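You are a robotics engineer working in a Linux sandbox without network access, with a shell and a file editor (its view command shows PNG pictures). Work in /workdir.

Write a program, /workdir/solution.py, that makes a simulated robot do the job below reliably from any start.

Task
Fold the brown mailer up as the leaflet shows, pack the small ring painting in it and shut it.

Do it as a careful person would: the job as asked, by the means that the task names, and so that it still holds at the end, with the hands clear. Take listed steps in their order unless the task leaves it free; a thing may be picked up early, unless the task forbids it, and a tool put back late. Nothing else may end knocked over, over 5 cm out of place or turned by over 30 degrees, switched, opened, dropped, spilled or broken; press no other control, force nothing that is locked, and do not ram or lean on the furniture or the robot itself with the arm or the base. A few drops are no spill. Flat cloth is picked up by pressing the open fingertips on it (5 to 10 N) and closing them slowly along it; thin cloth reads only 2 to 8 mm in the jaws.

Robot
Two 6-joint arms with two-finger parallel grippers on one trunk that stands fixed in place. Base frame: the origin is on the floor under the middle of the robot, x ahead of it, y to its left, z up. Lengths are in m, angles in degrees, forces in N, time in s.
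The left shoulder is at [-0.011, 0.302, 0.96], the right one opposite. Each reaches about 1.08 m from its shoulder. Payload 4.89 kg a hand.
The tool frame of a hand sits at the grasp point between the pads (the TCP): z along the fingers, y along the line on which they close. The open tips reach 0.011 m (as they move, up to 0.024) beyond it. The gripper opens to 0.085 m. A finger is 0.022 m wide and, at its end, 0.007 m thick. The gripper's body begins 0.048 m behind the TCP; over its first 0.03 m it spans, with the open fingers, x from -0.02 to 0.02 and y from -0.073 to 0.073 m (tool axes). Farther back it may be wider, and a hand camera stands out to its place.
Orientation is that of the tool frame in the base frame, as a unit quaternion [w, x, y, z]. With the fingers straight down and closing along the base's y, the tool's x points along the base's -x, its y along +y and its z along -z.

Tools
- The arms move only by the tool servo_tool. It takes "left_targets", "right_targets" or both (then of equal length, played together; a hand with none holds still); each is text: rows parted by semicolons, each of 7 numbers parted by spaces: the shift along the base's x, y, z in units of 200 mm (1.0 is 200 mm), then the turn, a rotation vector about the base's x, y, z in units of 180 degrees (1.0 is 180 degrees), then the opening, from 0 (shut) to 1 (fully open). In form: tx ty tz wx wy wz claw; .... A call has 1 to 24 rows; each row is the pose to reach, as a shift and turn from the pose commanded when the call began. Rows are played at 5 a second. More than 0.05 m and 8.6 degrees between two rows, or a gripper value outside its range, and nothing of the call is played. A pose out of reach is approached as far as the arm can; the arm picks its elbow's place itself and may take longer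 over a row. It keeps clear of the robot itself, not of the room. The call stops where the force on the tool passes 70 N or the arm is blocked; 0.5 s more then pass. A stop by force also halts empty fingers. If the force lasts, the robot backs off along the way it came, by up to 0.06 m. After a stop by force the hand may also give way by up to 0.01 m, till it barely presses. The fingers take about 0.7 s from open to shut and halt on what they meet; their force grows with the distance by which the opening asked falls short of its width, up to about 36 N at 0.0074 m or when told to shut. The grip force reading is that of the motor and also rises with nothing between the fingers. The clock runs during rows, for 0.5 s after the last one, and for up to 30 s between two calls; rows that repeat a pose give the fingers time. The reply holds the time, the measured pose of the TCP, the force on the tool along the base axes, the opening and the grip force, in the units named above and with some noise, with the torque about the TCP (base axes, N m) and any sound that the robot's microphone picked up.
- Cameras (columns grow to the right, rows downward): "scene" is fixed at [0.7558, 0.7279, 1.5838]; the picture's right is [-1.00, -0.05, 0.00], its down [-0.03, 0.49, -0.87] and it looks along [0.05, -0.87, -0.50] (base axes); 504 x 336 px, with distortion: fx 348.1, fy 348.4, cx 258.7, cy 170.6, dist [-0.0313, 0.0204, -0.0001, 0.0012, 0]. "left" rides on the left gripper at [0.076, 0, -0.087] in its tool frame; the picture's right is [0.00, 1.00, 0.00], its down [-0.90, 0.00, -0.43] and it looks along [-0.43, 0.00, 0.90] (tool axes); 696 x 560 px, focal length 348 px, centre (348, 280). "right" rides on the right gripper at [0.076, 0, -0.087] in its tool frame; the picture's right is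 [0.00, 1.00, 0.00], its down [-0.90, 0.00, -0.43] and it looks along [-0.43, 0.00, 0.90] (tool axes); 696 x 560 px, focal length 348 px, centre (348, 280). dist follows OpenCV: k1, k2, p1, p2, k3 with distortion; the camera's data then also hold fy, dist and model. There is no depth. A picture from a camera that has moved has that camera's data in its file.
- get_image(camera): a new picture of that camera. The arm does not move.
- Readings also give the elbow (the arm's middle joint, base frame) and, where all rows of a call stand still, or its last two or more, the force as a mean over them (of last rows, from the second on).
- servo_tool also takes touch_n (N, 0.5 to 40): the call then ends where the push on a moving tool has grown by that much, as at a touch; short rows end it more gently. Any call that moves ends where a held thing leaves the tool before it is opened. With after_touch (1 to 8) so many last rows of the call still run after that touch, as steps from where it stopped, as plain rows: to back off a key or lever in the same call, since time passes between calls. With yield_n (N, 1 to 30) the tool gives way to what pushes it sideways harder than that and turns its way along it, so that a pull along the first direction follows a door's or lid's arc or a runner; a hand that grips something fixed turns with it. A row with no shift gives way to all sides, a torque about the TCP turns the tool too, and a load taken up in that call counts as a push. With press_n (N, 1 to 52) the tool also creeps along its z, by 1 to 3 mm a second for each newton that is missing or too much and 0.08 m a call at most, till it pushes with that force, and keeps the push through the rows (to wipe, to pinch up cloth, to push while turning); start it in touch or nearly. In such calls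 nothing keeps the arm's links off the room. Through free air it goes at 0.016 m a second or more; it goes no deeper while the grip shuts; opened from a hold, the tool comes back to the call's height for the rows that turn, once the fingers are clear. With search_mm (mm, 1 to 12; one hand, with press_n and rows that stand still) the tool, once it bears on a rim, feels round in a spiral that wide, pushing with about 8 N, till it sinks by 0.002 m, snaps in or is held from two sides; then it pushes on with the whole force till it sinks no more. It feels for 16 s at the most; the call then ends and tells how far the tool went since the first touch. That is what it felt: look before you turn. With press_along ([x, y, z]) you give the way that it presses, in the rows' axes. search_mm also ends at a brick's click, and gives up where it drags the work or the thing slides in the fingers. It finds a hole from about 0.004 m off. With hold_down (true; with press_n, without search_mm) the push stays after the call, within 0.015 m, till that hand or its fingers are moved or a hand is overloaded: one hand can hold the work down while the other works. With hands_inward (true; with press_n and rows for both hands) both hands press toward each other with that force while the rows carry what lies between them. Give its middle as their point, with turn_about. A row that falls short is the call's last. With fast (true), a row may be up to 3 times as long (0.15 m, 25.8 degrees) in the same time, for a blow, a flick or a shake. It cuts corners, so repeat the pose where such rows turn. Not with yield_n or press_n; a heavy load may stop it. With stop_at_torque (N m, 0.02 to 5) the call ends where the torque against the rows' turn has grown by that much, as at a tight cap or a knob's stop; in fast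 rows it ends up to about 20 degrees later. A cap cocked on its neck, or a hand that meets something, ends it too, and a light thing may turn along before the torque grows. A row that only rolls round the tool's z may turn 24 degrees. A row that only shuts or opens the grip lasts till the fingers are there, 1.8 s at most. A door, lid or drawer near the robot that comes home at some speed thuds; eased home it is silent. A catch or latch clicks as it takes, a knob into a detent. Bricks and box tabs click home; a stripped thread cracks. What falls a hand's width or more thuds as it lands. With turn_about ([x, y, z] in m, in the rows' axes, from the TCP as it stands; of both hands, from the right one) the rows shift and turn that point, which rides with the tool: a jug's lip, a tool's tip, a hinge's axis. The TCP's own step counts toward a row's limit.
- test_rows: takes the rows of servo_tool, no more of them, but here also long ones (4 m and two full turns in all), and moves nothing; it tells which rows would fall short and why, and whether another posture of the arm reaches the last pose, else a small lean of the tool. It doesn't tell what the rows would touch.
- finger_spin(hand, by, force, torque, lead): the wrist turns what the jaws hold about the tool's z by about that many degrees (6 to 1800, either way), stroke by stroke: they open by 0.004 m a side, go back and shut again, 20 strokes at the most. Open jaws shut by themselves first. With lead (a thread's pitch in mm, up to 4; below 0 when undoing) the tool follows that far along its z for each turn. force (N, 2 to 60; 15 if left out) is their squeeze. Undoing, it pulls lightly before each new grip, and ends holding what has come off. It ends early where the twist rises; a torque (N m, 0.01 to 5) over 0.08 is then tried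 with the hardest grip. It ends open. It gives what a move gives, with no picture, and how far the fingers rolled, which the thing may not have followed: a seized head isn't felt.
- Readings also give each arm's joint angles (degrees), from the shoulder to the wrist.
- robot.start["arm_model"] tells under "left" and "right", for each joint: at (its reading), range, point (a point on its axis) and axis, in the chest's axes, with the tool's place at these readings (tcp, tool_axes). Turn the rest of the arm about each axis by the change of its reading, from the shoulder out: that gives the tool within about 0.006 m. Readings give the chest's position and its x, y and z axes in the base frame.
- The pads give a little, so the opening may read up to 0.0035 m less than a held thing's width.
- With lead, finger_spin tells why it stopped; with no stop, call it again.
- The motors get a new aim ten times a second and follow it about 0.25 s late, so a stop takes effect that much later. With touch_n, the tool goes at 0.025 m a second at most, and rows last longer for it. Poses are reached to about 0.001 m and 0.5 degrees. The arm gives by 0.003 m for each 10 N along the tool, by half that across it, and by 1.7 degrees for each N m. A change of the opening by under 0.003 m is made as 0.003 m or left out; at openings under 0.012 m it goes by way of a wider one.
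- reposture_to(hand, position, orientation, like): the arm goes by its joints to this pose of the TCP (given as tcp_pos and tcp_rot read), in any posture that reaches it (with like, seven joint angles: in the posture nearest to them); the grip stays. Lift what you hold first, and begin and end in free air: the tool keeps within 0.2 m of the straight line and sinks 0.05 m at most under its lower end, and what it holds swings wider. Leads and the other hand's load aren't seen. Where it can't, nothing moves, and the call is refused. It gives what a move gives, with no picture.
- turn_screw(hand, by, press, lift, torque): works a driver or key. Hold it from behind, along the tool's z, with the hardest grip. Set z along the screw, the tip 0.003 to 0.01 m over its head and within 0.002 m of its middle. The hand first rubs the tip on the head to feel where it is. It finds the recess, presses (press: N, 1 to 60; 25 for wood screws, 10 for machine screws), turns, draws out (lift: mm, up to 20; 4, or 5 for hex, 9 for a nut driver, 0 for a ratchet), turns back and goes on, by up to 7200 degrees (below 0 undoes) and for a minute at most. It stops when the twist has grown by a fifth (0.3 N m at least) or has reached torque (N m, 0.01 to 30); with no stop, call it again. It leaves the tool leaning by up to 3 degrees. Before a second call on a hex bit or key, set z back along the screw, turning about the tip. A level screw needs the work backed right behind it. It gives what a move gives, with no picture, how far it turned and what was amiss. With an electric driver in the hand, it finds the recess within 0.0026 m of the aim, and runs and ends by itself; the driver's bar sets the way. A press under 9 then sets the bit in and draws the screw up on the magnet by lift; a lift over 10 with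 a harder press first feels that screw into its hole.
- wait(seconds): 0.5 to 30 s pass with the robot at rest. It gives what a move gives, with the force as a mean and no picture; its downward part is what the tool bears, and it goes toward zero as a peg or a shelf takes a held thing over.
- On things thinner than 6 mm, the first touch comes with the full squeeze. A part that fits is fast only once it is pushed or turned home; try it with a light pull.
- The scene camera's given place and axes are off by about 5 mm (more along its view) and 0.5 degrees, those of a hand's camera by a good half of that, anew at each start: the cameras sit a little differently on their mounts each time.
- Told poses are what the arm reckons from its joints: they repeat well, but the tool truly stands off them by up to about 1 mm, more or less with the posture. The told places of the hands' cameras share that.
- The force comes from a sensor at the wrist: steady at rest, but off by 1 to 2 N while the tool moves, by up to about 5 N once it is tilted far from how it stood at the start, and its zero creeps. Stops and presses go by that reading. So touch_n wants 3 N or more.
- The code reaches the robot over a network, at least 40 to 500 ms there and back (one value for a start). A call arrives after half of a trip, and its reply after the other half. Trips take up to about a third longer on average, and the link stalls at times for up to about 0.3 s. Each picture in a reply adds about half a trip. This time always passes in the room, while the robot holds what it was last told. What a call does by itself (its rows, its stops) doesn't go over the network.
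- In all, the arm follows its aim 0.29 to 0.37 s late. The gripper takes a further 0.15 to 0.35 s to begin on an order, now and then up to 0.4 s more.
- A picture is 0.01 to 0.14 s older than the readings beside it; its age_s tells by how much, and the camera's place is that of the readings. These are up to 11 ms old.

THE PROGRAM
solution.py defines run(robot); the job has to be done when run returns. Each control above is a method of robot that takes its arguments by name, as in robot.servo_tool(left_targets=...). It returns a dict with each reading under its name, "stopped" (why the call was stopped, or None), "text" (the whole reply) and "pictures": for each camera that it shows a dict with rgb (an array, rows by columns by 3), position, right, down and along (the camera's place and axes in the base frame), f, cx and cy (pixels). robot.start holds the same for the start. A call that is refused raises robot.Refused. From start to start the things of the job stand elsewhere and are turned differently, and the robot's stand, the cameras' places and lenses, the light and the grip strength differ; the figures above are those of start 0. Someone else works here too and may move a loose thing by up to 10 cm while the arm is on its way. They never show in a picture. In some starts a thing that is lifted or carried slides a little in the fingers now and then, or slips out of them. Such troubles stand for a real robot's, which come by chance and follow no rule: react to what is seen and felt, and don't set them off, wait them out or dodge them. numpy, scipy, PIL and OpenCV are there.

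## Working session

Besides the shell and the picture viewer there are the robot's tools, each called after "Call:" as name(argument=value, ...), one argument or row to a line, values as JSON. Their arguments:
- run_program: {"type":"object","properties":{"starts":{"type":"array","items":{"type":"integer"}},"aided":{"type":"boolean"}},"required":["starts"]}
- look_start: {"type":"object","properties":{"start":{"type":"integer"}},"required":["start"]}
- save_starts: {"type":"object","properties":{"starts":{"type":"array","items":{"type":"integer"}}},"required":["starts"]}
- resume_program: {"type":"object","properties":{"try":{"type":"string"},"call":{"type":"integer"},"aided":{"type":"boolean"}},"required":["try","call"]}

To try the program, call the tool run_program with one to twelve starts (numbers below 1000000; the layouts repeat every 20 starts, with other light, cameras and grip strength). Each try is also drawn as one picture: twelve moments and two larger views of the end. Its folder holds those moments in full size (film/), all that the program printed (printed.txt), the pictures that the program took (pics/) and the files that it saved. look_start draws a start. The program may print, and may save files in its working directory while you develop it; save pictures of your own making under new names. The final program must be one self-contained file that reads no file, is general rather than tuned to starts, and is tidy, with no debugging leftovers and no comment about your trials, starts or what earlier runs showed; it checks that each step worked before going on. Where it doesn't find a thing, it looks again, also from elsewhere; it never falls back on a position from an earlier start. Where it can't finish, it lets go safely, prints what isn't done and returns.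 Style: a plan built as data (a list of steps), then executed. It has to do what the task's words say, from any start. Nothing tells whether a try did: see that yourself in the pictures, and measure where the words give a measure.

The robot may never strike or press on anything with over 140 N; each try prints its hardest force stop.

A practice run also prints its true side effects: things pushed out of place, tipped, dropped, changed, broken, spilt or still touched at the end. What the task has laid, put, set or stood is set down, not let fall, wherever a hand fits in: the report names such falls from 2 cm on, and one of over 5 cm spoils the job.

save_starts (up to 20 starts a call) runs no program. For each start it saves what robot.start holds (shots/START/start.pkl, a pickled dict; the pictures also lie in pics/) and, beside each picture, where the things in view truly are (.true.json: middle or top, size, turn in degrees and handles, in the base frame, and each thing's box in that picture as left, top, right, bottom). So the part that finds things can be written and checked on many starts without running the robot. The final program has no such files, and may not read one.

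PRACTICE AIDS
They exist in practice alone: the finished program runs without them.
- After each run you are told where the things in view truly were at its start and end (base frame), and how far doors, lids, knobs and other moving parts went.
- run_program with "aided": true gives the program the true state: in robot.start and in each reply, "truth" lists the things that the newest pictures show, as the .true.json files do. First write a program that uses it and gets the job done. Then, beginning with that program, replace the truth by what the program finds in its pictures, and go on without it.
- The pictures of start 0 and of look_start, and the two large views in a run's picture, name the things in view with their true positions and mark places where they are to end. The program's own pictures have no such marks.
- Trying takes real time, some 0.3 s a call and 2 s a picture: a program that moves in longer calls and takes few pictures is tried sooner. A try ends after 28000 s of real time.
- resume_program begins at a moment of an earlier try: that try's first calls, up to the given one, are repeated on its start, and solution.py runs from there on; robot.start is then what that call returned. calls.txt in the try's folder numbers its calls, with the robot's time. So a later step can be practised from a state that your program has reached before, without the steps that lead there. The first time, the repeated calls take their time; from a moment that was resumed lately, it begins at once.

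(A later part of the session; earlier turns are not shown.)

```bash
cd /workdir && cat src/80_skills.py src/60_job.py
```

```text
# ---------------------------------------------------------------- folding, packing and shutting

OVERHANG_DEPTH = 16.0   # mm from the counter's edge to the middle of a painting that is to be pinched there


class Pick(namedtuple("Pick", "hand tilt grip room awkwardness poses", defaults=((),))):
    """A way to take the painting and, by its `poses`, to stand it in the box."""

    def merit(self):
        return worth(self.room) / 3 - self.awkwardness


def fold_wall(job, wall):
    """The left hand takes the wall by its ear, bends it well past upright and eases it back."""
    hand, box, start = job.left, job.box, job.folds.get(wall, 0.0)
    take_hold(job, hand, ear_pinch(box, wall, start), 36, 70)
    hand.move(*[ear_pinch(box, wall, angle) for angle in np.linspace(start, WALL_OVERFOLD, 20)[1:]])
    hand.dwell()
    hand.move(*[ear_pinch(box, wall, angle) for angle in np.linspace(WALL_OVERFOLD, 90, 9)[1:]])
    hand.grip(25)
    hand.move(backed(hand.pose, 60), moved(backed(hand.pose, 60), 0.05 * box.u))


def hold_floor(job, side):
    box = job.box
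    press_floor(job, lambda height: floor_hold(box, side, height), 20)


def leave_floor(job):
    job.right.rise(15)
    job.right.move(moved(job.right.pose, 0.13 * UP))


def fold_ears(job, side):
    """The right hand holds the floor down; the left one sweeps both ears of this side into the box."""
    hand, box = job.left, job.box
    outward = MM * side * box.u
    hold_floor(job, side)
    for end in (1, -1):
        start = ear_push(box, side, end, 0, gap=16)
        arc = [ear_push(box, side, end, angle) for angle in np.linspace(0, EAR_OVERFOLD, 14)]
        hand.travel(moved(start, 60 * outward))
        hand.move(start, *arc)
        hand.dwell()
        hand.move(moved(arc[-1], 125 * outward))
    hand.move(moved(hand.pose, 50 * outward))
    leave_floor(job)


def hold_walls(job, side):
    """Walls that lean outward would lift their ears into the side wall's way.

    So the left hand draws the walls upright by the near ears, and the right hand clamps the far ones.
    """
    hand, clamp = job.left, opened(ear_clamp(job.box, -side), 46)
    above, ready, *draw = ear_draw(job.box, side)
    job.right.travel(backed(clamp, 75))
    hand.travel(above)
    close_in(job, job.right, clamp, 75)
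    hand.approach(ready)
    for pose in draw:
        hand.move(pose, shift=0.006, settle=1)
    shut_on(job.right, CARD)
    hand.move(moved(hand.pose, 0.06 * UP))


def lock_side(job, side):
    """From above it, squeeze the double wall and press its tabs into the floor; tell whether they click home."""
    hand, box = job.left, job.box
    hand.move(side_pose(box, side, 95, 17, 90, 45), shift=0.008)
    hand.sounds = ""
    hand.move(*side_squeeze(box, side), settle=5)
    if hand.width > 16:
        raise Trouble("the inner wall did not go down into the box")
    hand.grip(30)
    hand.move(side_pose(box, side, 105, 70, 90, 30), side_pose(box, side, 87, 66, 90), settle=3)
    hand.touch(side_pose(box, side, 87, 50, 90), 5)
    hand.press(22)
    hand.rise(30)
    return "click" in hand.sounds


def roll_side(job, side):
    """The left hand raises the side wall, rolls it over the ears and locks it."""
    hand, box = job.left, job.box
    first = not job.locked
    (hold_walls if first else hold_floor)(job, side)
    ready, *raising = side_raise(box, side, 100 if job.folds.get(("outer", side), 0) < 15 else 50)
    hand.travel(ready, settle=3)
    hand.move(*raising)
    hand.move(*side_roll(box, side, range(0, 61, 6)))
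    hand.move(*side_roll(box, side, range(66, 91, 6)))
    for _ in range(3):
        if lock_side(job, side):
            job.locked |= side_wall(side)
            break
        hand.move(side_pose(box, side, 100, 75, 90, 50), settle=5)
    hand.move(side_pose(box, side, 230, 100, 70))
    if first:
        let_go(job.right, 30, 90)
    else:
        leave_floor(job)


def painting_picks(job):
    """The ways to take the painting, the handiest first. A grip that is askew would turn the holder."""
    middle, axes = painting_pose(job.painting)
    ups = [up for up in (axes[:, 1], -axes[:, 1]) if up[2] > -0.5]
    skews = range(-24, 25, 4) if job.painting["lean"] > 45 else [0]
    picks = []
    for hand, tilt, along, up, skew in itertools.product((job.right, job.left), range(20, 81, 10),
                                                         (axes[:, 0], -axes[:, 0]), ups, skews):
        grip = painting_grip(middle, turning(up, skew) @ along, up, tilt, min(FULL_OPEN, 50 + 1.5 * abs(skew)))
        fingers = finger_balls(grip[2])
        room = min(AMPLE_ROOM, hand.room_at(closing_in(grip, 70) + [moved(grip, 0.06 * UP)]),
                   job.room.gap_to_counter(grip[0] + MM * fingers[:, :3] @ grip[1].T, fingers[:, 3]))
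        if room > 1:
            picks.append(Pick(hand, tilt, grip, room, skew ** 2 / 12 + abs(tilt - 40) / 8 + 2 * (hand is job.left)))
    return sorted(picks, key=Pick.merit, reverse=True)


def best_pick(job, picks, box):
    """The best of these ways with the box at this place: the arm has to pass its lid and to reach into it."""
    card, laying, best = box.to_base(card_points(job.folds)), laying_side(job, box)[0], None
    for pick, side in itertools.product(picks, (1, -1)):
        if best and best.merit() >= pick.merit():
            break
        hand, poses = pick.hand, standing_poses(box, side, pick.tilt)
        room = min(pick.room, laying, hand.room_at(poses + [backed(poses[-1], 90)], hand.other.home_joints),
                   hand.gap_to(card, [backed(pick.grip, 70), pick.grip]) / 3)
        swing = np.abs(hand.arm.solve(poses[0]) - hand.arm.solve(pick.grip)).max() if room > 0 else 0
        option = pick._replace(room=room, awkwardness=pick.awkwardness + swing / 15, poses=poses)
        best = max(best or option, option, key=Pick.merit)
    return best


def draw_painting(job):
    """Lying flat, the painting is too wide for the fingers: two fingertips draw it till it overhangs the edge."""
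    edge, rim = job.edge, job.edge.to_local(PAINTING.rim(job.painting)[0])
    along, depth, _ = edge.to_local(painting_pose(job.painting)[0])
    behind = rim[np.abs(np.abs(rim[:, 0] - along) - 28) < 6, 1].max() + PAD_HALF_WIDTH

    def stroke_with(pitch, camera):
        return [tip_pose(edge.at(along, v, height), tool_axes(dipping(edge.v, pitch), camera * edge.v), 50)
                for v, height in ((behind + 20, 90), (behind + 20, 7), (behind - depth + OVERHANG_DEPTH, 7))]

    hand, poses = max(((hand, stroke_with(pitch, camera)) for hand in (job.right, job.left)
                       for pitch in (90, 75, 60) for camera in (-1, 1)),
                      key=lambda option: min(AMPLE_ROOM, option[0].room_at(option[1])))
    hand.travel(poses[0])
    hand.approach(poses[1])
    hand.move(poses[2], shift=0.012)
    clear = moved(hand.pose, 0.008 * edge.v)
    hand.move(clear, moved(clear, 0.12 * UP))


def laying_side(job, box):
    """The room, and the side that the right hand's camera is best turned away from, to lay the painting down."""
    return max((room_for([(job.right, laying_poses(box, side) + painting_descent(box, side)[::3], None)]), side)
               for side in (1, -1))


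def stand_painting(job):
    """Take the painting from its holder, or from where it has slipped to, and stand it against the front wall."""
    job.look_for_painting()
    for _ in range(4):
        if job.painting["lean"] > 45 or job.edge.to_local(painting_pose(job.painting)[0])[1] < OVERHANG_DEPTH + 6:
            break
        draw_painting(job)
        job.look_for_painting()
    box, picks = job.box, painting_picks(job)
    if not picks or best_pick(job, picks, box).room < 1:
        del job.stations["packing"]
        raise Trouble("the painting cannot be brought to the box where that stands")
    hand, _, grip, _, _, (over, low, down) = best_pick(job, picks, box)
    take_hold(job, hand, grip, grip[2], 70, "painting")
    corners = (job.room.things.pop("painting")[::6] - grip[0]) @ grip[1] / MM
    hand.load = np.c_[corners, np.full(len(corners), 6.0)]
    hand.move(moved(hand.pose, 0.03 * UP), shift=0.01)
    hand.move(moved(hand.pose, 0.03 * UP))
    hand.travel(over)
    hand.move(low)
    hand.touch(down, 3)
    hand.load = hand.load[:0]
    job.note_painting(leaning_painting(box))
    let_go(hand, 34, 90)
    job.left.go_home()


def lay_painting(job):
    """Lay the leaning painting flat on the box's floor."""
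    if job.painting["lean"] < 45:
        return
    hand, box = job.right, job.box
    side = laying_side(job, box)[1]
    middle, axes = painting_pose(job.painting)
    _, *carry, down = laying_poses(box, side)
    take_hold(job, hand, painting_grip(middle, side * box.u, axes[:, 1], 0), 40, 70, "painting")
    hand.move(*carry, shift=0.02)
    hand.touch(down, 3)
    if hand.width < PAINTING_THICKNESS / 2:
        raise Trouble("the painting has slipped from the fingers")
    for pose in painting_descent(box, side):
        hand.move(pose, settle=1)
    clear = moved(hand.pose, -0.006 * box.v)
    hand.move(clear, moved(clear, 0.12 * UP))


def fold_wing(job, side):
    """One hand holds the lid while the other sweeps this wing in."""
    box = job.box
    holder, pusher = (job.left, job.right) if side > 0 else (job.right, job.left)
    start = wing_push(box, side, 0, gap=12)
    beside = moved(start, 0.045 * side * box.u)
    pusher.travel(moved(beside, -0.07 * box.v))
    take_hold(job, holder, lid_hold(box, side), 40, 80)
    pusher.move(beside, start, *[wing_push(box, side, angle) for angle in np.linspace(0, WING_OVERFOLD, 14)])
    pusher.dwell()
    out = wing_push(box, side, 75, gap=25)
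    pusher.move(wing_push(box, side, 110), wing_push(box, side, 75), out, moved(out, 0.06 * side * box.u))
    let_go(holder, 40, 80)
    job.left.move(moved(job.left.pose, -0.1 * job.edge.v))


def fold_flap(job):
    """The left hand holds the tray while the right one bends the flap over the lid's edge."""
    hand, box, start = job.right, job.box, job.folds.get("flap", 0.0)
    hand.travel(backed(opened(flap_pinch(box, 0, start), 36), 70))
    take_hold(job, job.left, tray_hold(box), 24, 60)
    take_hold(job, hand, flap_pinch(box, 0, start), 36, 70)
    hand.move(*[flap_pinch(box, -18 * min(1, 1.5 * part), start + (104 - start) * part)
                for part in np.arange(1, 15) / 14], settle=6)
    hand.move(flap_pinch(box, -9, 80), flap_pinch(box, 0, 58))
    let_go(hand, 30, 60)
    let_go(job.left, 24, 60)
    job.left.move(moved(job.left.pose, -0.1 * box.u))


def shut_lid(job):
    """Tuck the flap in behind the front wall and press the lid home."""
    hand, box, start = job.right, job.box, job.folds.get("lid", 0.0)
    ready, first, *rest = lid_tuck(box, start) if start < 60 else [lid_press(box, lid) for lid in (45, 62)]
    hand.travel(ready, settle=1)
    job.confirm()
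    hand.approach(first)
    for pose in rest:
        hand.move(pose, shift=0.012, settle=1)
    hand.touch(moved(lid_press(box, 90), -0.004 * UP), 8)
    hand.press(15)
    hand.rise(8)
    hand.move(moved(hand.pose, 0.08 * UP))


# ---------------------------------------------------------------- what the robot knows

class Job:
    """The hands, and what the right hand's camera has shown of the mailer, the painting and the counter."""

    def __init__(self, robot):
        self.robot, self.room = robot, Room()
        self.left, self.right = Hand(robot, "left", self.room), Hand(robot, "right", self.room)
        self.left.other, self.right.other = self.right, self.left
        self.box, self.folds, self.locked, self.painting = None, {}, {}, None
        self.ground, self.first_views, self.height_felt = None, None, False
        self.stations = {}
        self.wary = True    # whether to glance at a thing before a hand closes in on it

    @property
    def edge(self):
        return self.room.edge

    @property
    def flat(self):
        return self.folds.get("front", 0) < 45

    def note_mailer(self, state):
        self.box, self.folds = frame_of(state), {name: state[name] for name in PANELS if state.get(name, 0) > 8}
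        self.room.things["mailer"] = self.box.to_base(card_points(self.folds))

    def note_painting(self, state):
        self.painting = state
        self.room.things["painting"] = PAINTING.rim(state)[0][::3]

    def packed(self):
        return np.abs(self.box.to_local(frame_of(self.painting).origin)[:2]).max() < BASE_V + 10

    def picture(self):
        return View(self.robot.get_image(camera="right")["pictures"]["right"], self.right)

    def view_of(self, target, azimuth=-90, span=430, slants=(18, 30, 42)):
        """A picture of the target, from as near to this azimuth (from the counter's edge) as the arm gets."""
        for turn, slant, more in sorted(itertools.product(range(-120, 121, 15), slants, (0, 100, 200)),
                                        key=lambda option: abs(option[0]) + 3 * option[1] + option[2]):
            pose = vantage(target, self.edge.yaw + azimuth + turn, slant, span + more)
            if self.right.room_at([pose], self.left.joints, in_air=True) > 5 and self.right.route(pose):
                self.right.travel(pose, settle=1)
                break
        self.left.busy = self.right.busy = False
        return self.picture()

    def beside_painting(self, view):
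        """The view without the part in which a painting that stands in the box hides the card."""
        if self.painting and self.painting["lean"] > 45 and self.packed():
            view = copy.copy(view)
            view.seen = view.seen & (cv2.dilate(PAINTING.mask(view, self.painting), np.ones((15, 15), np.uint8)) == 0)
        return view, card_evidence(view, self.edge)

    def recognise(self, view, hoped):
        """Note the mailer as the picture shows it, with or without the folds `hoped` for; tell whether it does."""
        for turns in ((0,), range(-60, 61, 20)):
            state, share = find_mailer(*self.beside_painting(view), state_of(self.box, self.folds),
                                       hoped, self.locked, turns)
            if share > 0.55:
                self.note_mailer(state)
                return True
        return False

    def look(self, hoped=None):
        """Find the mailer anew, from elsewhere and farther off if need be; return the picture that shows it."""
        middle = self.room.things["mailer"].mean(axis=0)
        for azimuth, span in ((-90, 430), (-45, 430), (-135, 430), (-90, 560)):
            view = self.view_of(middle, azimuth, span)
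            if self.recognise(view, hoped or {}):
                return view
        raise Trouble("the mailer is not to be seen")

    def look_for_painting(self):
        """Find the painting outside the box, near where it was last or else along the counter."""
        here = self.edge.to_local(self.box.origin)[0]
        spots = [painting_pose(self.painting)[0]] if self.painting else []
        for spot in spots + [self.edge.at(here + along, 150) for along in (-250, 0, -450, 300, 550)]:
            for _ in range(3):
                state, share = find_painting([self.view_of(spot, azimuth, 380) for azimuth in (-90, 0)], self.edge)
                if share < 0.1:
                    break
                aim, spot = spot, painting_pose(state)[0]
                if share > 0.28 and np.linalg.norm(spot - aim) < 0.09:
                    return self.note_painting(state)
        raise Trouble("the painting is not to be seen")

    def confirm(self, thing="mailer"):
        """Glance at the thing before a hand closes in: it has to lie where it was seen."""
        if not self.wary:
            return
        view = self.picture()
        if thing == "painting" and not self.packed():
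            share = agreement(view, painting_evidence(view, self.edge), PAINTING, self.painting)
        else:
            share = agreement(*self.beside_painting(view), MAILER, state_of(self.box, self.folds))
        if share < 0.25:
            raise Trouble(f"the {thing} is no longer where it was")
```

```bash
cd /workdir && cat src/20_rig.py; cat fake.py; cat fa.sh
```

```text
# ---------------------------------------------------------------- the robot

FULL_OPEN = 85.0        # mm
PAD_HALF_WIDTH = 11.0   # mm
TIP_THICKNESS = 7.0     # mm
CAMERA_PLACE = np.array([0.076, 0.0, -0.087])
ROW_SHIFT = 0.045       # m
ROW_TURN = 7.9          # degrees
ROWS_PER_CALL = 22
OUT_OF_REACH = "out of reach"
ARM_GAP = 35.0          # mm that the robot keeps between its arms
OWN_GAP = 24.0          # the same between a gripper and its own forearm
STAND_CORNER = (96.0, -153.0)   # mm ahead of and above an arm's foot: what the robot keeps free round its stand
# Ways round what lies between two poses, in mm outward and up. A load is kept over the counter.
DETOURS = [(0, 0), (0, 70), (0, 150), (0, 240), (110, 0), (110, 130), (220, 60), (220, 240)]
CARRYING_DETOURS = [(0, 0), (0, 30), (0, 70), (0, 120), (0, 180), (0, 240), (60, 0), (60, 70)]
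MAKING_WAY = (0, 250)   # mm aside from its home that an idle hand goes, at first and if that is not enough
AMPLE_ROOM = 9.0        # room is counted in degrees to a joint's limit, or in half the mm to a thing

# Balls that cover an arm: (count, radius) for each link from the foot out, and (x, y, z, radius)
# in the tool's axes for the gripper behind its fingers. Radii and places are in mm.
LINK_BALLS = [(2, 75), (1, 108), (6, 66), (2, 65), (7, 48), (2, 50), (2, 45), (4, 42)]
UPPER_ARM, FOREARM, WRIST, GRIPPER, CAMERA = 3, 11, 18, 26, 29     # the first ball of each
GRIPPER_BALLS = np.array([(0, 45, -60, 22), (0, -45, -60, 22), (0, 0, -68, 22), (48, 0, -98, 18), (78, 0, -96, 20)])
BODY_RADII = np.r_[[radius for count, radius in LINK_BALLS for _ in range(count)], GRIPPER_BALLS[:, 3]]


def tip_reach(opening):
    """How far (mm) the fingertips stand beyond the TCP at this opening (mm)."""
    return np.sqrt(57.5 ** 2 - (opening / 2 - 5.7) ** 2) - 33.0


def tip_pose(point, axes, opening=0.0):
    """The pose (TCP in m, tool axes, opening in mm) that puts the middle of the fingertips on `point`."""
    return point - MM * tip_reach(opening) * axes[:, 2], axes, opening


def finger_balls(opening):
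    half, tip = opening / 2, tip_reach(opening)
    return np.array([(0, side * y, z, radius) for side in (1, -1)
                     for y, z, radius in ((half + 4, tip - 9, 12), (half + 12, tip - 34, 20))])


def gap_between(centres, radii, other_centres, other_radii=0.0):
    """The least gap (mm) between two sets of balls."""
    return ((distance.cdist(centres, other_centres) / MM - other_radii).min(axis=1) - radii).min()


def moved(pose, shift):
    return pose[0] + shift, pose[1], pose[2]


def opened(pose, opening):
    return pose[0], pose[1], opening


def tipped(pose, pitch):
    """The pose turned about the TCP so that the fingers point `pitch` degrees farther down."""
    place, axes, opening = pose
    return place, turning(unit(cross(UP, axes[:, 2])), pitch) @ axes, opening


def backed(pose, way):
    """The pose drawn back along the fingers by `way` mm. Level fingers also dip, so that the wrist clears the stand."""
    fingers = pose[1][:, 2]
    return moved(tipped(pose, way / 4) if abs(fingers[2]) < 0.1 else pose, -MM * way * fingers)


def closing_in(pose, way):
    """Poses along the last `way` mm to this one."""
    return [backed(pose, part * way) for part in (1, 0.7, 0.4, 0)]


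def densify(start, poses, shift=ROW_SHIFT, turn=ROW_TURN):
    """Rows that lead from `start` through `poses` in steps no longer than given."""
    rows = []
    for pose in poses:
        step, spin = pose[0] - start[0], rotvec(pose[1] @ start[1].T)
        count = int(max(1, np.ceil(np.linalg.norm(step) / shift - 1e-6),
                        np.ceil(np.degrees(np.linalg.norm(spin)) / turn - 1e-6)))
        for part in np.arange(1, count + 1) / count:
            rows.append((start[0] + part * step, from_rotvec(part * spin) @ start[1], pose[2]))
        start = pose
    return rows


def first_row(words):
    """The number of the first row that the robot's words name."""
    return int(re.search(r"row (\d+)", words)[1])


class Arm:
    """Kinematics of one arm, used to choose between ways of doing a move."""

    def __init__(self, model, chest):
        self.used = [i for i, axis in enumerate(model["axis"]) if np.any(axis)]
        self.zero = np.array(model["at"])[self.used]
        self.range = np.array(model["range"])[self.used]
        self.points = np.array(model["point"])[self.used] + chest
        self.axes = np.array([unit(model["axis"][i]) for i in self.used])
        self.tcp = np.array(model["tcp"]) + chest
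        self.tool = np.array(model["tool_axes"]).T
        self.base = self.points[0]

    def forward(self, joints):
        """TCP, tool axes, and the point and axis of every joint."""
        turn, shift, points, axes = np.eye(3), np.zeros(3), [], []
        for point, axis, angle in zip(self.points, self.axes, joints - self.zero):
            points.append(turn @ point + shift)
            axes.append(turn @ axis)
            turn = turn @ turning(axis, angle)
            shift = points[-1] - turn @ point
        return turn @ self.tcp + shift, turn @ self.tool, np.array(points), np.array(axes)

    def solve(self, pose):
        """The joint angles that give the pose in the arm's present posture, or None if it is too far."""
        p, a = self.points, self.axes
        centre = p[4] + a[4] * ((p[5] - p[4]) @ a[4])
        spin = pose[1] @ self.tool.T
        wrist = pose[0] + spin @ (centre - self.tcp) - p[0]
        offset = (centre - p[0]) @ a[1] / np.hypot(wrist[0], wrist[1])
        if abs(offset) >= 1:
            return None
        across = np.sign(cross(centre - p[0], a[1])[2]) * np.degrees(np.arccos(offset))
        pan = angle_about(a[0], a[1], heading(bearing(wrist) + across))
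        undo = turning(a[0], -pan)
        wrist, spin = undo @ wrist + p[0], undo @ spin
        pitch = angle_about(a[1], cross(a[1], a[5]), cross(a[1], spin @ a[5]))
        pitched = turning(a[1], pitch)
        yaw = angle_about(a[4], a[5], pitched.T @ spin @ a[5])
        roll = angle_about(a[5], a[4], (pitched @ turning(a[4], yaw)).T @ spin @ a[4])
        upper, fore, span = (v - a[1] * (v @ a[1]) for v in
                             (p[2] - p[1], p[3] - p[2], wrist - pitched @ (centre - p[3]) - p[1]))
        bend = (span @ span - upper @ upper - fore @ fore) / (2 * np.sqrt((upper @ upper) * (fore @ fore)))
        if abs(bend) >= 1:
            return None
        bent = angle_about(a[1], upper, fore)
        elbow = np.sign(bent) * np.degrees(np.arccos(bend)) - bent
        lift = angle_about(a[1], upper + turning(a[1], elbow) @ fore, span)
        change = [pan, lift, elbow * (a[2] @ a[1]), (pitch - lift - elbow) * (a[3] @ a[1]), yaw, roll]
        middle = self.range.mean(axis=1)
        return middle + wrap(self.zero + change - middle)

    def slack(self, joints):
        """Degrees left to the nearest joint limit or to the wrist's singularity."""
        wrist = min(abs(joints[4]), 180 - abs(joints[4])) - 10
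        return min((joints - self.range[:, 0]).min(), (self.range[:, 1] - joints).min(), wrist)

    def body(self, joints):
        """Centres of the balls that cover the arm and its gripper; their radii are BODY_RADII."""
        tcp, tool, p, axes = self.forward(joints)
        elbow = p[2] + axes[2] * ((p[1] - p[2]) @ axes[2])
        knuckle, palm = p[5] - 0.12 * tool[:, 2], tcp - 0.1 * tool[:, 2]
        chain = np.array([p[0] - 0.15 * UP, p[0], p[1], elbow, p[2], p[3], p[4], knuckle, palm])
        links = [chain[i] + np.outer(np.arange(1, count + 1) / count, chain[i + 1] - chain[i])
                 for i, (count, _) in enumerate(LINK_BALLS)]
        return np.vstack(links + [tcp + MM * GRIPPER_BALLS[:, :3] @ tool.T])

    def gap_to_stand(self, centres, radii):
        ahead, above = np.maximum((centres - self.base)[:, ::2] / MM - STAND_CORNER, 0).T
        return (np.hypot(ahead, above) - radii).min()


class Room:
    """What the arms keep clear of. The edge's frame has u along the counter's edge and v into it."""

    def __init__(self):
        self.edge = None
        self.things = {}    # name -> points that cover it

    def gap_to_counter(self, centres, radii):
        if self.edge is None:
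            return np.inf
        local = self.edge.to_local(centres)
        return (np.hypot(np.minimum(local[:, 1], 0), np.maximum(local[:, 2], 0)) - radii).min()

    def gap_to_things(self, centres, radii):
        return min((gap_between(centres, radii, points) for points in self.things.values()), default=np.inf)


class Hand:
    """One arm with its gripper and camera."""

    def __init__(self, robot, name, room):
        self.robot, self.name, self.room, self.other = robot, name, room, None
        self.arm = Arm(robot.start["arm_model"][name], np.array(robot.start["chest position"]))
        self.reply = robot.start
        self.pose = self.home = self.measured(min(FULL_OPEN, self.width))
        self.home_joints, self.foot = self.joints, self.arm.body(self.joints)[:UPPER_ARM]
        self.busy = False               # at work, so that it cannot make way for the other hand
        self.load = np.empty((0, 4))    # balls that cover what is carried, as GRIPPER_BALLS
        self.barred = []                # poses at which the robot has found itself in its own way
        self.sounds = ""
        self.mount, self.brown = np.zeros(6), None  # the camera's error, and the tint of card in it

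    def read(self, key):
        return self.reply[f"{self.name}_{key}"]

    def measured(self, opening):
        w, x, y, z = self.read("tcp_rot")
        return np.array(self.read("tcp_pos")), Rotation.from_quat([x, y, z, w]).as_matrix(), opening

    @property
    def width(self):
        return self.read("gripper_width") / MM

    @property
    def tip(self):
        place, axes, _ = self.measured(0)
        return place + MM * tip_reach(self.width) * axes[:, 2]

    @property
    def joints(self):
        return np.array(self.read("joint angles"))[self.arm.used]

    @property
    def force(self):
        return np.array(self.reply.get(f"{self.name}_mean force", self.read("ft_force")))

    def send(self, rows, **options):
        """Play the rows of one call. Returns the robot's words on those that fell short, if any did."""
        text = ";".join(
            " ".join(f"{x:.5f}" for x in (*(place - self.pose[0]) / 0.2,
                                          *rotvec(axes @ self.pose[1].T) / np.pi, opening / FULL_OPEN))
            for place, axes, opening in rows)
        self.reply = self.robot.servo_tool(**{f"{self.name}_targets": text}, **options)
        self.sounds += f" {self.reply.get('heard', '')}"
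        short = "".join(words for key, words in self.reply.items() if OUT_OF_REACH in key)
        self.pose = self.measured(rows[-1][2]) if short or self.reply["stopped"] or "press_n" in options else rows[-1]
        return short

    def play(self, rows, **options):
        """Play rows, in as many calls as they need; tell why they stopped early, if they did."""
        while rows:
            start, chunk, rows = self.pose, rows[:ROWS_PER_CALL], rows[ROWS_PER_CALL:]
            short, why = self.send(chunk, **options), self.reply["stopped"]
            if short and np.linalg.norm(self.pose[0] - chunk[-1][0]) > 0.012:
                # An arm that stays at the end of its room may swing into another posture, so it goes back.
                self.barred += chunk[-1:] * ("robot's body" in short)
                self.send(densify(self.pose, [start, *chunk][first_row(short) - 1:-1][::-1])[:ROWS_PER_CALL + 2])
                return OUT_OF_REACH
            if why and "left the tool" in why and not len(self.load):
                # Card that pried the fingers apart has sprung free: nothing was lost.
                rows = chunk[first_row(why) - 1:] + rows
            elif why:
                if "left the tool" in why:
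                    self.load = self.load[:0]
                return why
            if short or why:
                rows = densify(self.pose, rows[:1]) + rows[1:]
        return None

    def go_home(self, aside=0):
        """Go to where the hand began, or `aside` mm farther from the other arm."""
        goal = moved(opened(self.home, self.pose[2]), MM * aside * unit(self.arm.base - self.other.arm.base))
        if np.linalg.norm(self.pose[0] - goal[0]) > 0.01:
            self.play(self.route(goal))

    def clear_way(self, rows):
        """The other arm makes way if it is idle and these rows would come near it."""
        for aside, need in zip(MAKING_WAY, (AMPLE_ROOM, 2)):
            if not self.other.busy and self.room_at(rows, self.other.joints) < min(need, self.room_at(rows)):
                self.other.go_home(aside)

    def move(self, *poses, shift=ROW_SHIFT, settle=0):
        """Go through the poses on straight lines; the move has to run to its end."""
        rows = densify(self.pose, poses, shift)
        self.clear_way(rows)
        why = self.play(rows + rows[-1:] * settle)
        if why:
            raise Trouble(f"the {self.name} hand was stopped ({why})")

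    def touch(self, pose, force):
        """Move toward the pose until the tool meets something; tell whether it did."""
        rows = densify(self.pose, [pose])
        self.clear_way(rows)
        return self.play(rows, touch_n=force) is not None

    def approach(self, pose):
        """Go to the pose, giving up at the first touch."""
        if self.touch(pose, 9):
            raise Trouble(f"the {self.name} hand met something on its way")

    def dwell(self):
        """Stay as long as a crease needs to take its set."""
        self.move(self.pose, settle=18)

    def grip(self, opening):
        """Open or shut the fingers where they are."""
        self.play([opened(self.pose, opening)] * 3)

    def press(self, force, *poses, hold=False):
        """Push down with this force, where the hand is or along the poses."""
        rows = densify(self.pose, poses, shift=0.009) or [self.pose] * 6
        self.play(rows, press_n=force, press_along=[0, 0, -1], hold_down=hold)

    def rise(self, height):
        """Go straight up by `height` mm from a press, and take the aim from where the tool then is."""
        self.move(moved(self.pose, UP * height * MM), settle=1)
        self.pose = self.measured(self.pose[2])

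    def room_at(self, poses, beside=None, in_air=False):
        """The least room that the poses leave beside the other arm at these joint angles, or else beside its foot.

        In the air the fingers and their load count too, and so do the things on the counter.
        """
        room, last = np.inf, None
        other = self.other.foot if beside is None else self.other.arm.body(beside)
        for pose in poses:
            joints = self.arm.solve(pose)
            if joints is None or (last is not None and np.abs(joints - last).max() > 150):
                return -np.inf
            if any(np.abs(pose[0] - place).max() < 0.015 and np.abs(pose[1] - axes).max() < 0.15
                   for place, axes, _ in self.barred):
                return -np.inf
            centres, radii, last = self.arm.body(joints), BODY_RADII, joints
            gap = min(gap_between(centres, radii, other, radii[:len(other)]) - ARM_GAP,
                      gap_between(centres[GRIPPER:CAMERA], radii[GRIPPER:CAMERA],
                                  centres[FOREARM:WRIST], radii[FOREARM:WRIST]) - OWN_GAP)
            if in_air:
                balls = np.vstack([finger_balls(pose[2]), self.load])
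                centres = np.vstack([centres, pose[0] + MM * balls[:, :3] @ pose[1].T])
                radii = np.r_[radii, balls[:, 3]]
                gap = min(gap, self.room.gap_to_things(centres[FOREARM:], radii[FOREARM:]))
            gap = min(gap, self.room.gap_to_counter(centres[UPPER_ARM:], radii[UPPER_ARM:]),
                      self.arm.gap_to_stand(centres[FOREARM:], radii[FOREARM:]))
            room = min(room, self.arm.slack(joints), gap / 2)
        return room

    def gap_to(self, points, poses):
        """The least distance (mm) between these points and the arm, up to the gripper's body, at poses in reach."""
        return min(gap_between(self.arm.body(self.arm.solve(pose)), BODY_RADII, points) for pose in poses)

    def swing(self, start, goal):
        """Rows along the straight line to `goal`, the wrist turning the way its joints allow."""
        first, last = self.arm.solve(start), self.arm.solve(goal)
        if first is None or last is None:
            return densify(start, [goal])
        count = int(np.abs(last - first).max() // 30) + 1
        return densify(start, [(start[0] + part * (goal[0] - start[0]),
                                self.arm.forward(first + part * (last - first))[1], goal[2])
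                               for part in np.arange(1, count) / count] + [goal])

    def route(self, goal):
        """The shortest rows to `goal` through free air that leave ample room, or None if there are none."""
        def room(rows):
            return self.room_at(rows, self.other.joints, in_air=True)

        if self.room_at([goal], self.other.joints) < 0:
            return None
        ends = min(AMPLE_ROOM, room([self.pose]), room([goal])) - 1
        detours = [MM * (up * UP - out * self.room.edge.v) for out, up in
                   (CARRYING_DETOURS if len(self.load) else DETOURS)]
        best, most = None, min(0, ends)
        for first, last in sorted(itertools.product(detours, detours), key=lambda pair: np.abs(pair).sum()):
            start, end = moved(self.pose, first), moved(goal, last)
            rows = densify(self.pose, [start] * int(first.any())) + self.swing(start, end)
            rows += densify(end, [goal] * int(last.any()))
            left = room(densify(self.pose, rows, shift=0.025))
            if left > most:
                best, most = rows, left
            if most >= ends and best:
                break
        return best

    def travel(self, goal, settle=0):
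        """Go to `goal` through free air. If the way is barred, an idle arm and then an empty one go home first."""
        self.busy = True
        remedies = [(self.other, aside) for aside in MAKING_WAY if not self.other.busy]
        for hand, aside in [(None, 0)] + remedies + [(self, 0)] * (not len(self.load)):
            if hand:
                hand.go_home(aside)
            rows = self.route(goal)
            why = self.play(rows + rows[-1:] * settle) if rows else OUT_OF_REACH
            if why is None:
                return
            if why != OUT_OF_REACH:
                raise Trouble(f"the {self.name} hand was stopped ({why})")
        raise Trouble(f"the {self.name} arm finds no way to where it is needed")
from lib import *
import sys
class Fake:
    "kinematics only"
    class Refused(Exception): pass
    def __init__(s,k):
        s.start=startdata(k); s.t=0; s.state=dict(s.start); s.calls=0; s.pics=0; s.least={}
        s.arms={n:Arm(s.start['arm_model'][n],np.array(s.start['chest position'])) for n in ('left','right')}
        s.j={n:np.array(s.start[n+'_joint angles'])[s.arms[n].used] for n in s.arms}; s.bad=[]; s.job=None; s.gap=999; s.slack=999; s.cg=999
    def servo_tool(s,**kw):
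        r={k:v for k,v in s.state.items() if k.startswith(('left_','right_','chest'))}; r['stopped']=None; s.calls+=1
        for n,a in s.arms.items():
            if n+'_targets' not in kw: continue
            p0,R0,_,_=a.forward(s.j[n]); rows=[[float(x) for x in t.split()] for t in kw[n+'_targets'].split(';')]
            assert len(rows)<=24
            if kw.get('touch_n',9)<9: rows[-1]=[x*0.5 for x in rows[-1][:6]]+rows[-1][6:]; r['stopped']='touch'
            o='left' if n=='right' else 'right'; ob=s.arms[o].body(s.j[o])
            for x in rows:
                j=a.solve((p0+0.2*np.array(x[:3]),from_rotvec(np.pi*np.array(x[3:6]))@R0))
                if j is None or np.abs(j-s.j[n]).max()>60 or a.slack(j)<-3: r[n+' hand out of reach']='row 1 fake %s'%(None if j is None else j.round()); break
                s.j[n]=j; b=a.body(j); s.sg=min(s.sg,a.gap_to_stand(b[11:],BODY_RADII[11:])); s.ride(n,a,j,b,x[6]); s.og=min(s.og,gap_between(b[26:],BODY_RADII[26:],b[11:18],BODY_RADII[11:18])); s.og2=min(s.og2,gap_between(b[26:29],BODY_RADII[26:29],b[11:18],BODY_RADII[11:18])); s.slack=min(s.slack,a.slack(j)); s.gap=min(s.gap,(distance.cdist(b,ob)/MM-BODY_RADII[:,None]-BODY_RADII).min()); s.cg=min(s.cg,s.job.room.gap_to_counter(b[3:],BODY_RADII[3:])); s.tg=min(s.tg,s.job.room.gap_to_things(b[3:-7],BODY_RADII[3:-7]))
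            s.t+=0.2*len(rows)+0.9
            p,R,_,_=a.forward(s.j[n]); q=Rotation.from_matrix(R).as_quat(); w=rows[-1][6]*0.085
            r[n+'_tcp_pos']=p; r[n+'_tcp_rot']=q[[3,0,1,2]]; r[n+'_gripper_width']=max(w,s.thick); r[n+'_joint angles']=np.insert(s.j[n],2,0); r[n+'_ft_force']=[0,0,17]
        r['heard']='click'; r['t']=s.t; s.state=r; return r
    thick=0.003; held=None; rg=999
    def ride(s,n,a,j,b,w):
        import sys
        f=sys._getframe(2); names=[]
        while f: names.append(f.f_code.co_name); f=f.f_back
        if 'stroke' not in names or w>0.01 or 'travel' in names or 'go_home' in names: s.held=None; return
        p,R,_,_=a.forward(j)
        if s.held is None: s.held=(s.job.room.things['mailer']-p)@R
        s.rg=min(s.rg,(distance.cdist(b[3:-7],p+s.held@R.T).min(axis=1)/MM-BODY_RADII[3:-7]).min())
G=globals()
def survey_(job):
    S=pickle.load(open(f'/workdir/shots/{job.robot.k}/survey.pkl','rb')); job.room.edge=Frame(*S['E']); job.note_mailer(S['box']); job.note_painting({**S['painting'],'heel':0.0})
    job.ground=Ground.__new__(Ground); job.ground.edge=job.edge; job.ground.gaps=S['gaps']; job.height_felt=True; job.robot.job=job
def pic_(job,*a): job.robot.pics+=1
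Job.look_for_painting=lambda job: [job.view_of(painting_pose(job.painting)[0],a,380) for a in (-90,0)]
Job.picture=pic_
def rec_(job,view,hoped):
    f={**job.folds,**hoped}
    if ('front ear',1) in f and not any(k[0]=='inner' for k in f): f.update(front=72,back=64)
    job.note_mailer(state_of(job.box,f)); return True
Job.recognise=rec_
Job.confirm=pic_
_th=take_hold
def take_hold_(job,hand,pose,o,s,thing='mailer'):
    job.robot.thick=0.003 if thing=='mailer' else 0.017; job.robot.who=hand.name[0]; _th(job,hand,pose,o,s,thing)
_st=stroke
def stroke_(job,goal,p):
    a=job.box; job.robot.track=[]; _st(job,goal,p); b=job.box; f=lambda x:'(%d,%d,%d)'%(*job.edge.to_local(x.origin)[:2],wrap(x.yaw-job.edge.yaw))
    job.robot.notes.append(job.robot.who+f(b)+'g%d'%job.ground.gap(job.room.things['mailer']))
import lib
_pp=best_pick
def pp_(job,*a):
    x=_pp(job,*a); job.robot.pick='%s%d/%d room %.0f'%(x[0].name[0],x[1],x[2][2],x.room); return x
lib.best_pick=pp_
_tr=Hand.travel
def travel_(h,goal,*a,**k):
    try: _tr(h,goal,*a,**k)
    except Trouble:
        if os.environ.get('WHY'): explain(h,[h.pose,goal]); explain(h.other,[h.other.pose])
        raise
Hand.travel=travel_
lib.take_hold=take_hold_; lib.stroke=stroke_
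def fake(k,upto=99,quiet=False):
    r=Fake(k); r.k=k; r.notes=[]; job=Job(r); survey_(job); t=time.time(); out=[]
    for i,step in enumerate(PLAN[1:upto],1):
        r.gap=r.slack=r.cg=r.tg=r.sg=r.og=r.og2=999; r.thick=0.003
        try:
            if step.station: bring(job,step.station(job))
            r.tg=999
            step.action(job,*step.arguments); job.look(step.folds)
        except Trouble as e:
            out.append('FAIL %d %s: %s'%(i,step.name,e)); break
        if r.gap<25 or r.slack<3 or r.cg<4: out.append('%d:arms %.0f slack %.0f counter %.0f'%(i,r.gap,r.slack,r.cg))
        if r.tg<(10 if i!=8 else 99): out.append('%d:THING %.0f'%(i,r.tg))
        if r.og<10 or r.og2<36: out.append('%d:OWN %.0f/%.0f'%(i,r.og,r.og2))
        if r.sg<16: out.append('%d:STAND %.0f'%(i,r.sg))
        if r.rg<17: out.append('%d:RIDE %.0f'%(i,r.rg))
        r.rg=999
        if step.action is stand_painting: r.notes.append('P%s'%r.pick)
        if step.action is lay_painting: job.note_painting(state_of(job.box,dict(lean=0,heel=0)))
        if step.action is shut_lid: job.view_of(job.box.at(0, 0, WALL), job.box.yaw - job.edge.yaw + 135, 380, (42, 54)); out.append('cam %s'%job.box.to_local(job.right.pose[0]+job.right.pose[1]@CAMERA_PLACE).round())
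    print(k,'t=%.0f calls %d pics %d cpu %.0f'%(r.t,r.calls,r.pics,time.time()-t),' '.join(r.notes),'|','; '.join(out),flush=True)
    return job
if __name__=='__main__':
    for k in map(int,sys.argv[1:]): fake(k)
./fakeall.sh | sed 's/; 12:arms [12][0-9] slack [0-9]* counter [0-9]*//; s/; cam.*//; s/7:THING -\?[0-9]*; //; s/; 9:THING \(9\|10\)//; s/8:THING [2-9][0-9]//; s/g[0-9][0-9][0-9]//g; s/room 9//'
```

```bash
cd /workdir && ls runs/118_start213 && cat runs/118_start213/printed.txt && sed -n 85,115p runs/118_start213/calls.txt | cut -c1-220; cat s9g.py | head -30; ls shots | tr '\n' ' '; cat fakeall.sh; cat exp/log.py; cat exp/drop.py
```

```text
calls.txt
film
film.png
pics
printed.txt
solution.py
fold the other two ears in: no grip is found that would move the mailer on
fold the other two ears in: no grip is found that would move the mailer on
fold the other two ears in: no grip is found that would move the mailer on
fold the other two ears in: no grip is found that would move the mailer on
Not done: fold the other two ears in; roll the first side wall over and lock it; roll the other side wall over and lock it; stand the painting in the box; lay the painting flat; fold one wing of the lid in; fold the other wing in; fold the flap; shut the lid
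85 198.9 s servo_tool
86 200.0 s servo_tool
87 201.4 s servo_tool
88 206.6 s servo_tool
89 208.8 s servo_tool
90 208.8 s get_image
91 214.9 s servo_tool
92 216.3 s servo_tool
93 216.4 s get_image
94 219.5 s servo_tool
95 221.4 s servo_tool
96 222.8 s servo_tool
97 224.8 s servo_tool
98 226.0 s servo_tool
99 231.3 s servo_tool
100 232.6 s servo_tool
101 232.7 s get_image
102 235.5 s servo_tool
103 235.6 s get_image
104 238.8 s servo_tool
105 238.9 s get_image
106 242.1 s servo_tool
107 242.2 s get_image
exec(open('fake.py').read().split("if __name__")[0])
k=int(sys.argv[1]); r=Fake(k); r.k=k; r.notes=[]; job=Job(r); survey_(job)
def parts(h,p,other):
    j=h.arm.solve(p)
    if j is None: return [-99]*4
    b=h.arm.body(j); o=h.other.arm.body(h.other.arm.solve(other)) if other is not None and h.other.arm.solve(other) is not None else h.other.foot
    return [gap_between(b,BODY_RADII,o,BODY_RADII[:len(o)]),h.arm.gap_to_stand(b[11:],BODY_RADII[11:]),gap_between(b[26:29],BODY_RADII[26:29],b[11:18],BODY_RADII[11:18]),h.arm.slack(j)]
def f(h,ps,o): return '%3d/%3d/%3d/%2d'%tuple(np.minimum(np.min([parts(h,p,o) for p in ps],axis=0),99))
for turn in (-90,-100,-110,-120):
  for u in range(347,470,30):
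    place=Frame(job.edge.at(u,70),job.edge.yaw+turn); out=[f(job.left,[backed(ear_pinch(place, wall, angle), way) for wall in ENDS for angle, way in ((0, 70), (0, 0), (70, 0), (WALL_OVERFOLD, 0), (86, 60))],None)]
    for near in (1,-1):
        box=Frame(place.origin,place.yaw+90-90*near); hold=floor_hold(box,near,CARD); ow=MM*near*box.u
        out+=[f(job.left,[moved(ear_push(box,near,e,a,g),w*ow) for e in(1,-1) for a,g,w in((0,16,60),(0,16,0),(90,0,0),(145,0,125))],hold)]
        if near<0: hold=ear_clamp(box,1)
        out+=[f(job.left,side_raise(box,near)[::2]+side_roll(box,near,(45,90))+ear_draw(box,near)[::5],hold)]
    print(turn,u,' | '.join(out),'crowd %.0f'%job.ground.gap(place.to_base(card_points({}))))
0 1 10 1000 1001 1002 1003 1004 1005 1006 1007 1008 1009 1010 1011 1012 1013 1014 1015 1016 1017 1018 1019 1020 1021 1022 1023 1024 1025 1026 1027 1028 1029 1030 1031 1032 1033 1034 1035 1036 1037 1038 1039 1040 1041 1042 1043 1044 1045 1046 1047 1048 1049 1050 1051 1052 1053 1054 1055 1056 1057 1058 1059 109 11 12 129 13 14 149 15 16 169 17 18 189 19 2 209 229 249 269 289 3 309 329 349 369 389 4 409 429 49 5 6 69 7 8 89 9 #!/bin/bash
cd /workdir; ./py fake.py 0 1 2 3 4 5 6 7 8 9 > /tmp/f1.txt 2>&1 & 
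cd /workdir; ./py fake.py 10 11 12 13 14 15 16 17 18 19 > /tmp/f2.txt 2>&1; wait; cat /tmp/f1.txt /tmp/f2.txt | sed 's/calls [0-9]* pics [0-9]* //'

# ---- development: logging
ONLY[:]=[]
NAMES={'front':'front wall','back':'back wall','lid':'lid','flap':'tuck flap'}
for _s,_n in ((1,'right'),(-1,'left')):
    for _a,_b in (('front ear','front ear'),('back ear','back ear'),('outer','outer wall'),('top','wall top'),('inner','inner wall'),('wing','lid wing')): NAMES[_a,_s]=_n+' '+_b
def truefolds(r):
    T=things(r); return {k:T['brown mailer '+n]['now'] for k,n in NAMES.items() if 'brown mailer '+n in T}
DEV=dict(step='',n=0,truth=None,calls=0)
def note(*a):
    with open('log.txt','a') as f: print(*a,file=f)
def keep_state(job):
    return dict(box=job.box,folds=dict(job.folds),painting=job.painting,locked=dict(job.locked),edge=job.room.edge,things=dict(job.room.things),ground=job.ground,stations=dict(job.stations),felt=job.height_felt)
def plain(x):
    if isinstance(x,Frame): return ('Frame',x.origin,x.yaw)
    if isinstance(x,Ground): return ('Ground',x.edge.origin,x.edge.yaw,x.gaps)
    if isinstance(x,dict): return {k:plain(v) for k,v in x.items()}
    return x
def unplain(x):
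    if isinstance(x,tuple) and x and isinstance(x[0],str) and x[0]=='Frame': return Frame(*x[1:])
    if isinstance(x,tuple) and x and isinstance(x[0],str) and x[0]=='Ground':
        g=Ground.__new__(Ground); g.edge=Frame(*x[1:3]); g.gaps=x[3]; return g
    if isinstance(x,dict): return {k:unplain(v) for k,v in x.items()}
    return x
def _picture(job):
    import sys
    hand=job.right
    r=job.robot.get_image(camera=hand.name); pic=r['pictures'][hand.name]; DEV['truth']=r; DEV['calls']+=1
    f=sys._getframe(1); tag=f.f_code.co_name; tag=f.f_back.f_code.co_name if tag=='view_of' else tag
    st=keep_state(job); st.pop('ground'); st.pop('things')
    e=dict(pic=dict(pic),truth=r.get('truth'),hand=hand.name,tag=tag,step=DEV['step'],mount=hand.mount.copy(),brown=job.right.brown,state=plain(st),t=max(h.reply['t'] for h in (job.left,job.right)),
           L={k:v for k,v in job.left.reply.items() if k.startswith('left_')},R={k:v for k,v in job.right.reply.items() if k.startswith('right_')})
    pickle.dump(e,open('p%03d.pkl'%DEV['n'],'wb')); 
    T=things(r) if r.get('truth') else {}
    note(' pic %d %s'%(DEV['n'],tag),angles(r) if T and tag=='look' and DEV.get('angles') else ''); DEV['n']+=1
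    return View(pic,hand)
Job.picture=_picture
class Spy:
    def __init__(s,robot): s.robot=robot; s.start=robot.start; s.Refused=robot.Refused; s.get_image=robot.get_image; s.wait=robot.wait; s.test_rows=robot.test_rows; s.job=None
    def servo_tool(s,**kw):
        import sys
        r=s.robot.servo_tool(**kw); DEV['calls']+=1; n='left' if 'left_targets' in kw else 'right'; f=sys._getframe(1); names=[]
        while f and len(names)<5: names.append(f.f_code.co_name+(':%d'%f.f_lineno if len(names)>=1 else '')); f=f.f_back
        names=[x for x in names if not x.startswith(('play','_carry','carry_out','run'))]
        h=getattr(s.job,n); old=h.reply; h.reply=r; b=s.job.box; F=h.force; t=h.tip; w=h.width; h.reply=old
        extra={k:v for k,v in r.items() if ('reach' in k or not k.startswith(('left','right','chest'))) and k not in('text','t','truth','pictures','stopped') and not k.startswith(('hardest','stops so'))}
        note('  %d t%.0f %s'%(DEV['calls'],r['t'],n[0]),'/'.join(x.split(':')[0] for x in names[:3][::-1]),b.to_local(t).round(1) if b else '','w%.1f'%w,(F@b.axes).round(1) if b else '',' '.join((k[:50]+':'+str(v)[:90*('reach' in k or 'heard' in k)]) for k,v in extra.items()),(r['stopped'] or '')[:70]*(not extra))
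        if any(p in x for p in DEV.get('peek',()) for x in names):
            T={}
            for c in DEV.get('cams',('right',)): T.update(things(s.robot.get_image(camera=c))); DEV['calls']+=1
            q={'truth':list(T.values())}; note('      ',angles(q).split('([')[0],'box %s %.1f tilt %s'%(b.to_local(truebox(q).origin)[:2].round(1),wrap(truebox(q).yaw-b.yaw),T['brown mailer'].get('tilt')) if 'brown mailer' in T else '',
                 (b.to_local(T['small ring painting']['centre']).round(0),T['small ring painting']['tilt']) if 'small ring painting' in T and 'painting' in DEV['step'][1] else '')
        return r
_carry_out=carry_out
def carry_out(job,step):
    i=PLAN.index(step); DEV['step']=(i,step.name); note('STEP',i,step.name,'calls',DEV['calls'])
    pickle.dump(dict(state=plain(keep_state(job)),calls=DEV['calls'],n=DEV['n'],hands={h.name:dict(pose=h.pose,home=h.home,mount=h.mount,brown=h.brown) for h in (job.left,job.right)},
                     model={k:job.robot.start[k] for k in ('arm_model','chest position')}),open('step%02d.pkl'%i,'wb'))
    if i>=DEV.get('stop',99): return True
    return _carry_out(job,step)
_print=print
def print(*a,**k):
    _print(*a,**k)
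    if 'file' not in k: note('PRINT',*a)
_Job_init=Job.__init__
def _init(job,robot):
    spy=Spy(robot); spy.job=job
    if 'resume' in DEV:
        S=pickle.load(open('/workdir/runs/%s/step%02d.pkl'%DEV['resume'],'rb')); r=robot.wait(seconds=0.5); spy.start={**r,**S['model']}
    _Job_init(job,spy)
    if 'resume' in DEV:
        s=unplain(S['state']); job.box,job.folds,job.painting,job.locked,job.room.edge,job.room.things,job.ground,job.stations,job.height_felt=[s[k] for k in ('box','folds','painting','locked','edge','things','ground','stations','felt')]
        for h in (job.left,job.right): h.__dict__.update(S['hands'][h.name])
        DEV['calls']=S['calls']+1; DEV['n']=S['n']
        global carry_out
        inner=carry_out; carry_out=lambda job,step: True if PLAN.index(step)<DEV['resume'][1] else inner(job,step)
Job.__init__=_init

def short(k): return k if isinstance(k,str) else {'front ear':'fe','back ear':'be'}.get(k[0],k[0])+'+-'[k[1]<0]
def _T():
    r=DEV['truth']; return things(r) if r and r.get('truth') else {}
_find_mailer=find_mailer
def find_mailer(view,evidence,last,hoped,locked,turns):
    st,share=_find_mailer(view,evidence,last,hoped,locked,turns); txt=''; tf={}
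    if 'brown mailer' in _T():
        b=truebox(DEV['truth']); tf=truefolds(DEV['truth']); txt='err %s y%.1f'%(b.to_local(frame_of(st).origin).round(1),wrap(st['yaw']-b.yaw))
    note('  SEE %.0f%%'%(100*share),txt,'moved %s y%.0f'%(frame_of(last).to_local(frame_of(st).origin)[:2].round(0),wrap(st['yaw']-last['yaw'])),
         ' '.join('%s %.0f%s'%(short(k),a,'/%.0f'%tf[k] if k in tf else '') for k,a in st.items() if k in PANELS and k not in locked))
    return st,share
_agreement=agreement
def agreement(*a):
    x=_agreement(*a); note('  AGREE %.0f%%'%(100*x)); return x
def _perr(st):
    p=_T().get('small ring painting')
    return None if st is None else 'lean %.0f heel %.0f'%(st['lean'],st['heel'])+(' err %s y%.1f tilt %s'%(Frame(p['centre'],p['yaw']).to_local(painting_pose(st)[0]).round(1),wrap(2*(st['yaw']-p['yaw']))/2,p['tilt']) if p else '')
_find_painting,_find_packed=find_painting,find_packed
def find_painting(*a):
    st,share=_find_painting(*a); note('  PAINT %.0f%%'%(100*share),_perr(st)); return st,share
def find_packed(*a):
    st=_find_packed(*a); note('  PACKED',_perr(st)); return st
# the painting is let fall on the way to the box, once
_hmove=Hand.travel
def _travel(h,goal,settle=0):
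    if len(h.load) and not DEV.get('dropped'):
        DEV['dropped']=True; rows=h.route(goal); n=int(len(rows)*DEV['part'])
        if n: h.play(rows[:n])
        if DEV.get('tip'):
            ax=cross(UP,h.pose[1][:,1]); h.move((h.pose[0],turning(unit(ax),DEV['tip'])@h.pose[1],0))
        h.load=h.load[:0]; h.grip(60); h.grip(0); raise Trouble('dropped')
    _hmove(h,goal,settle)
Hand.travel=_travel
```

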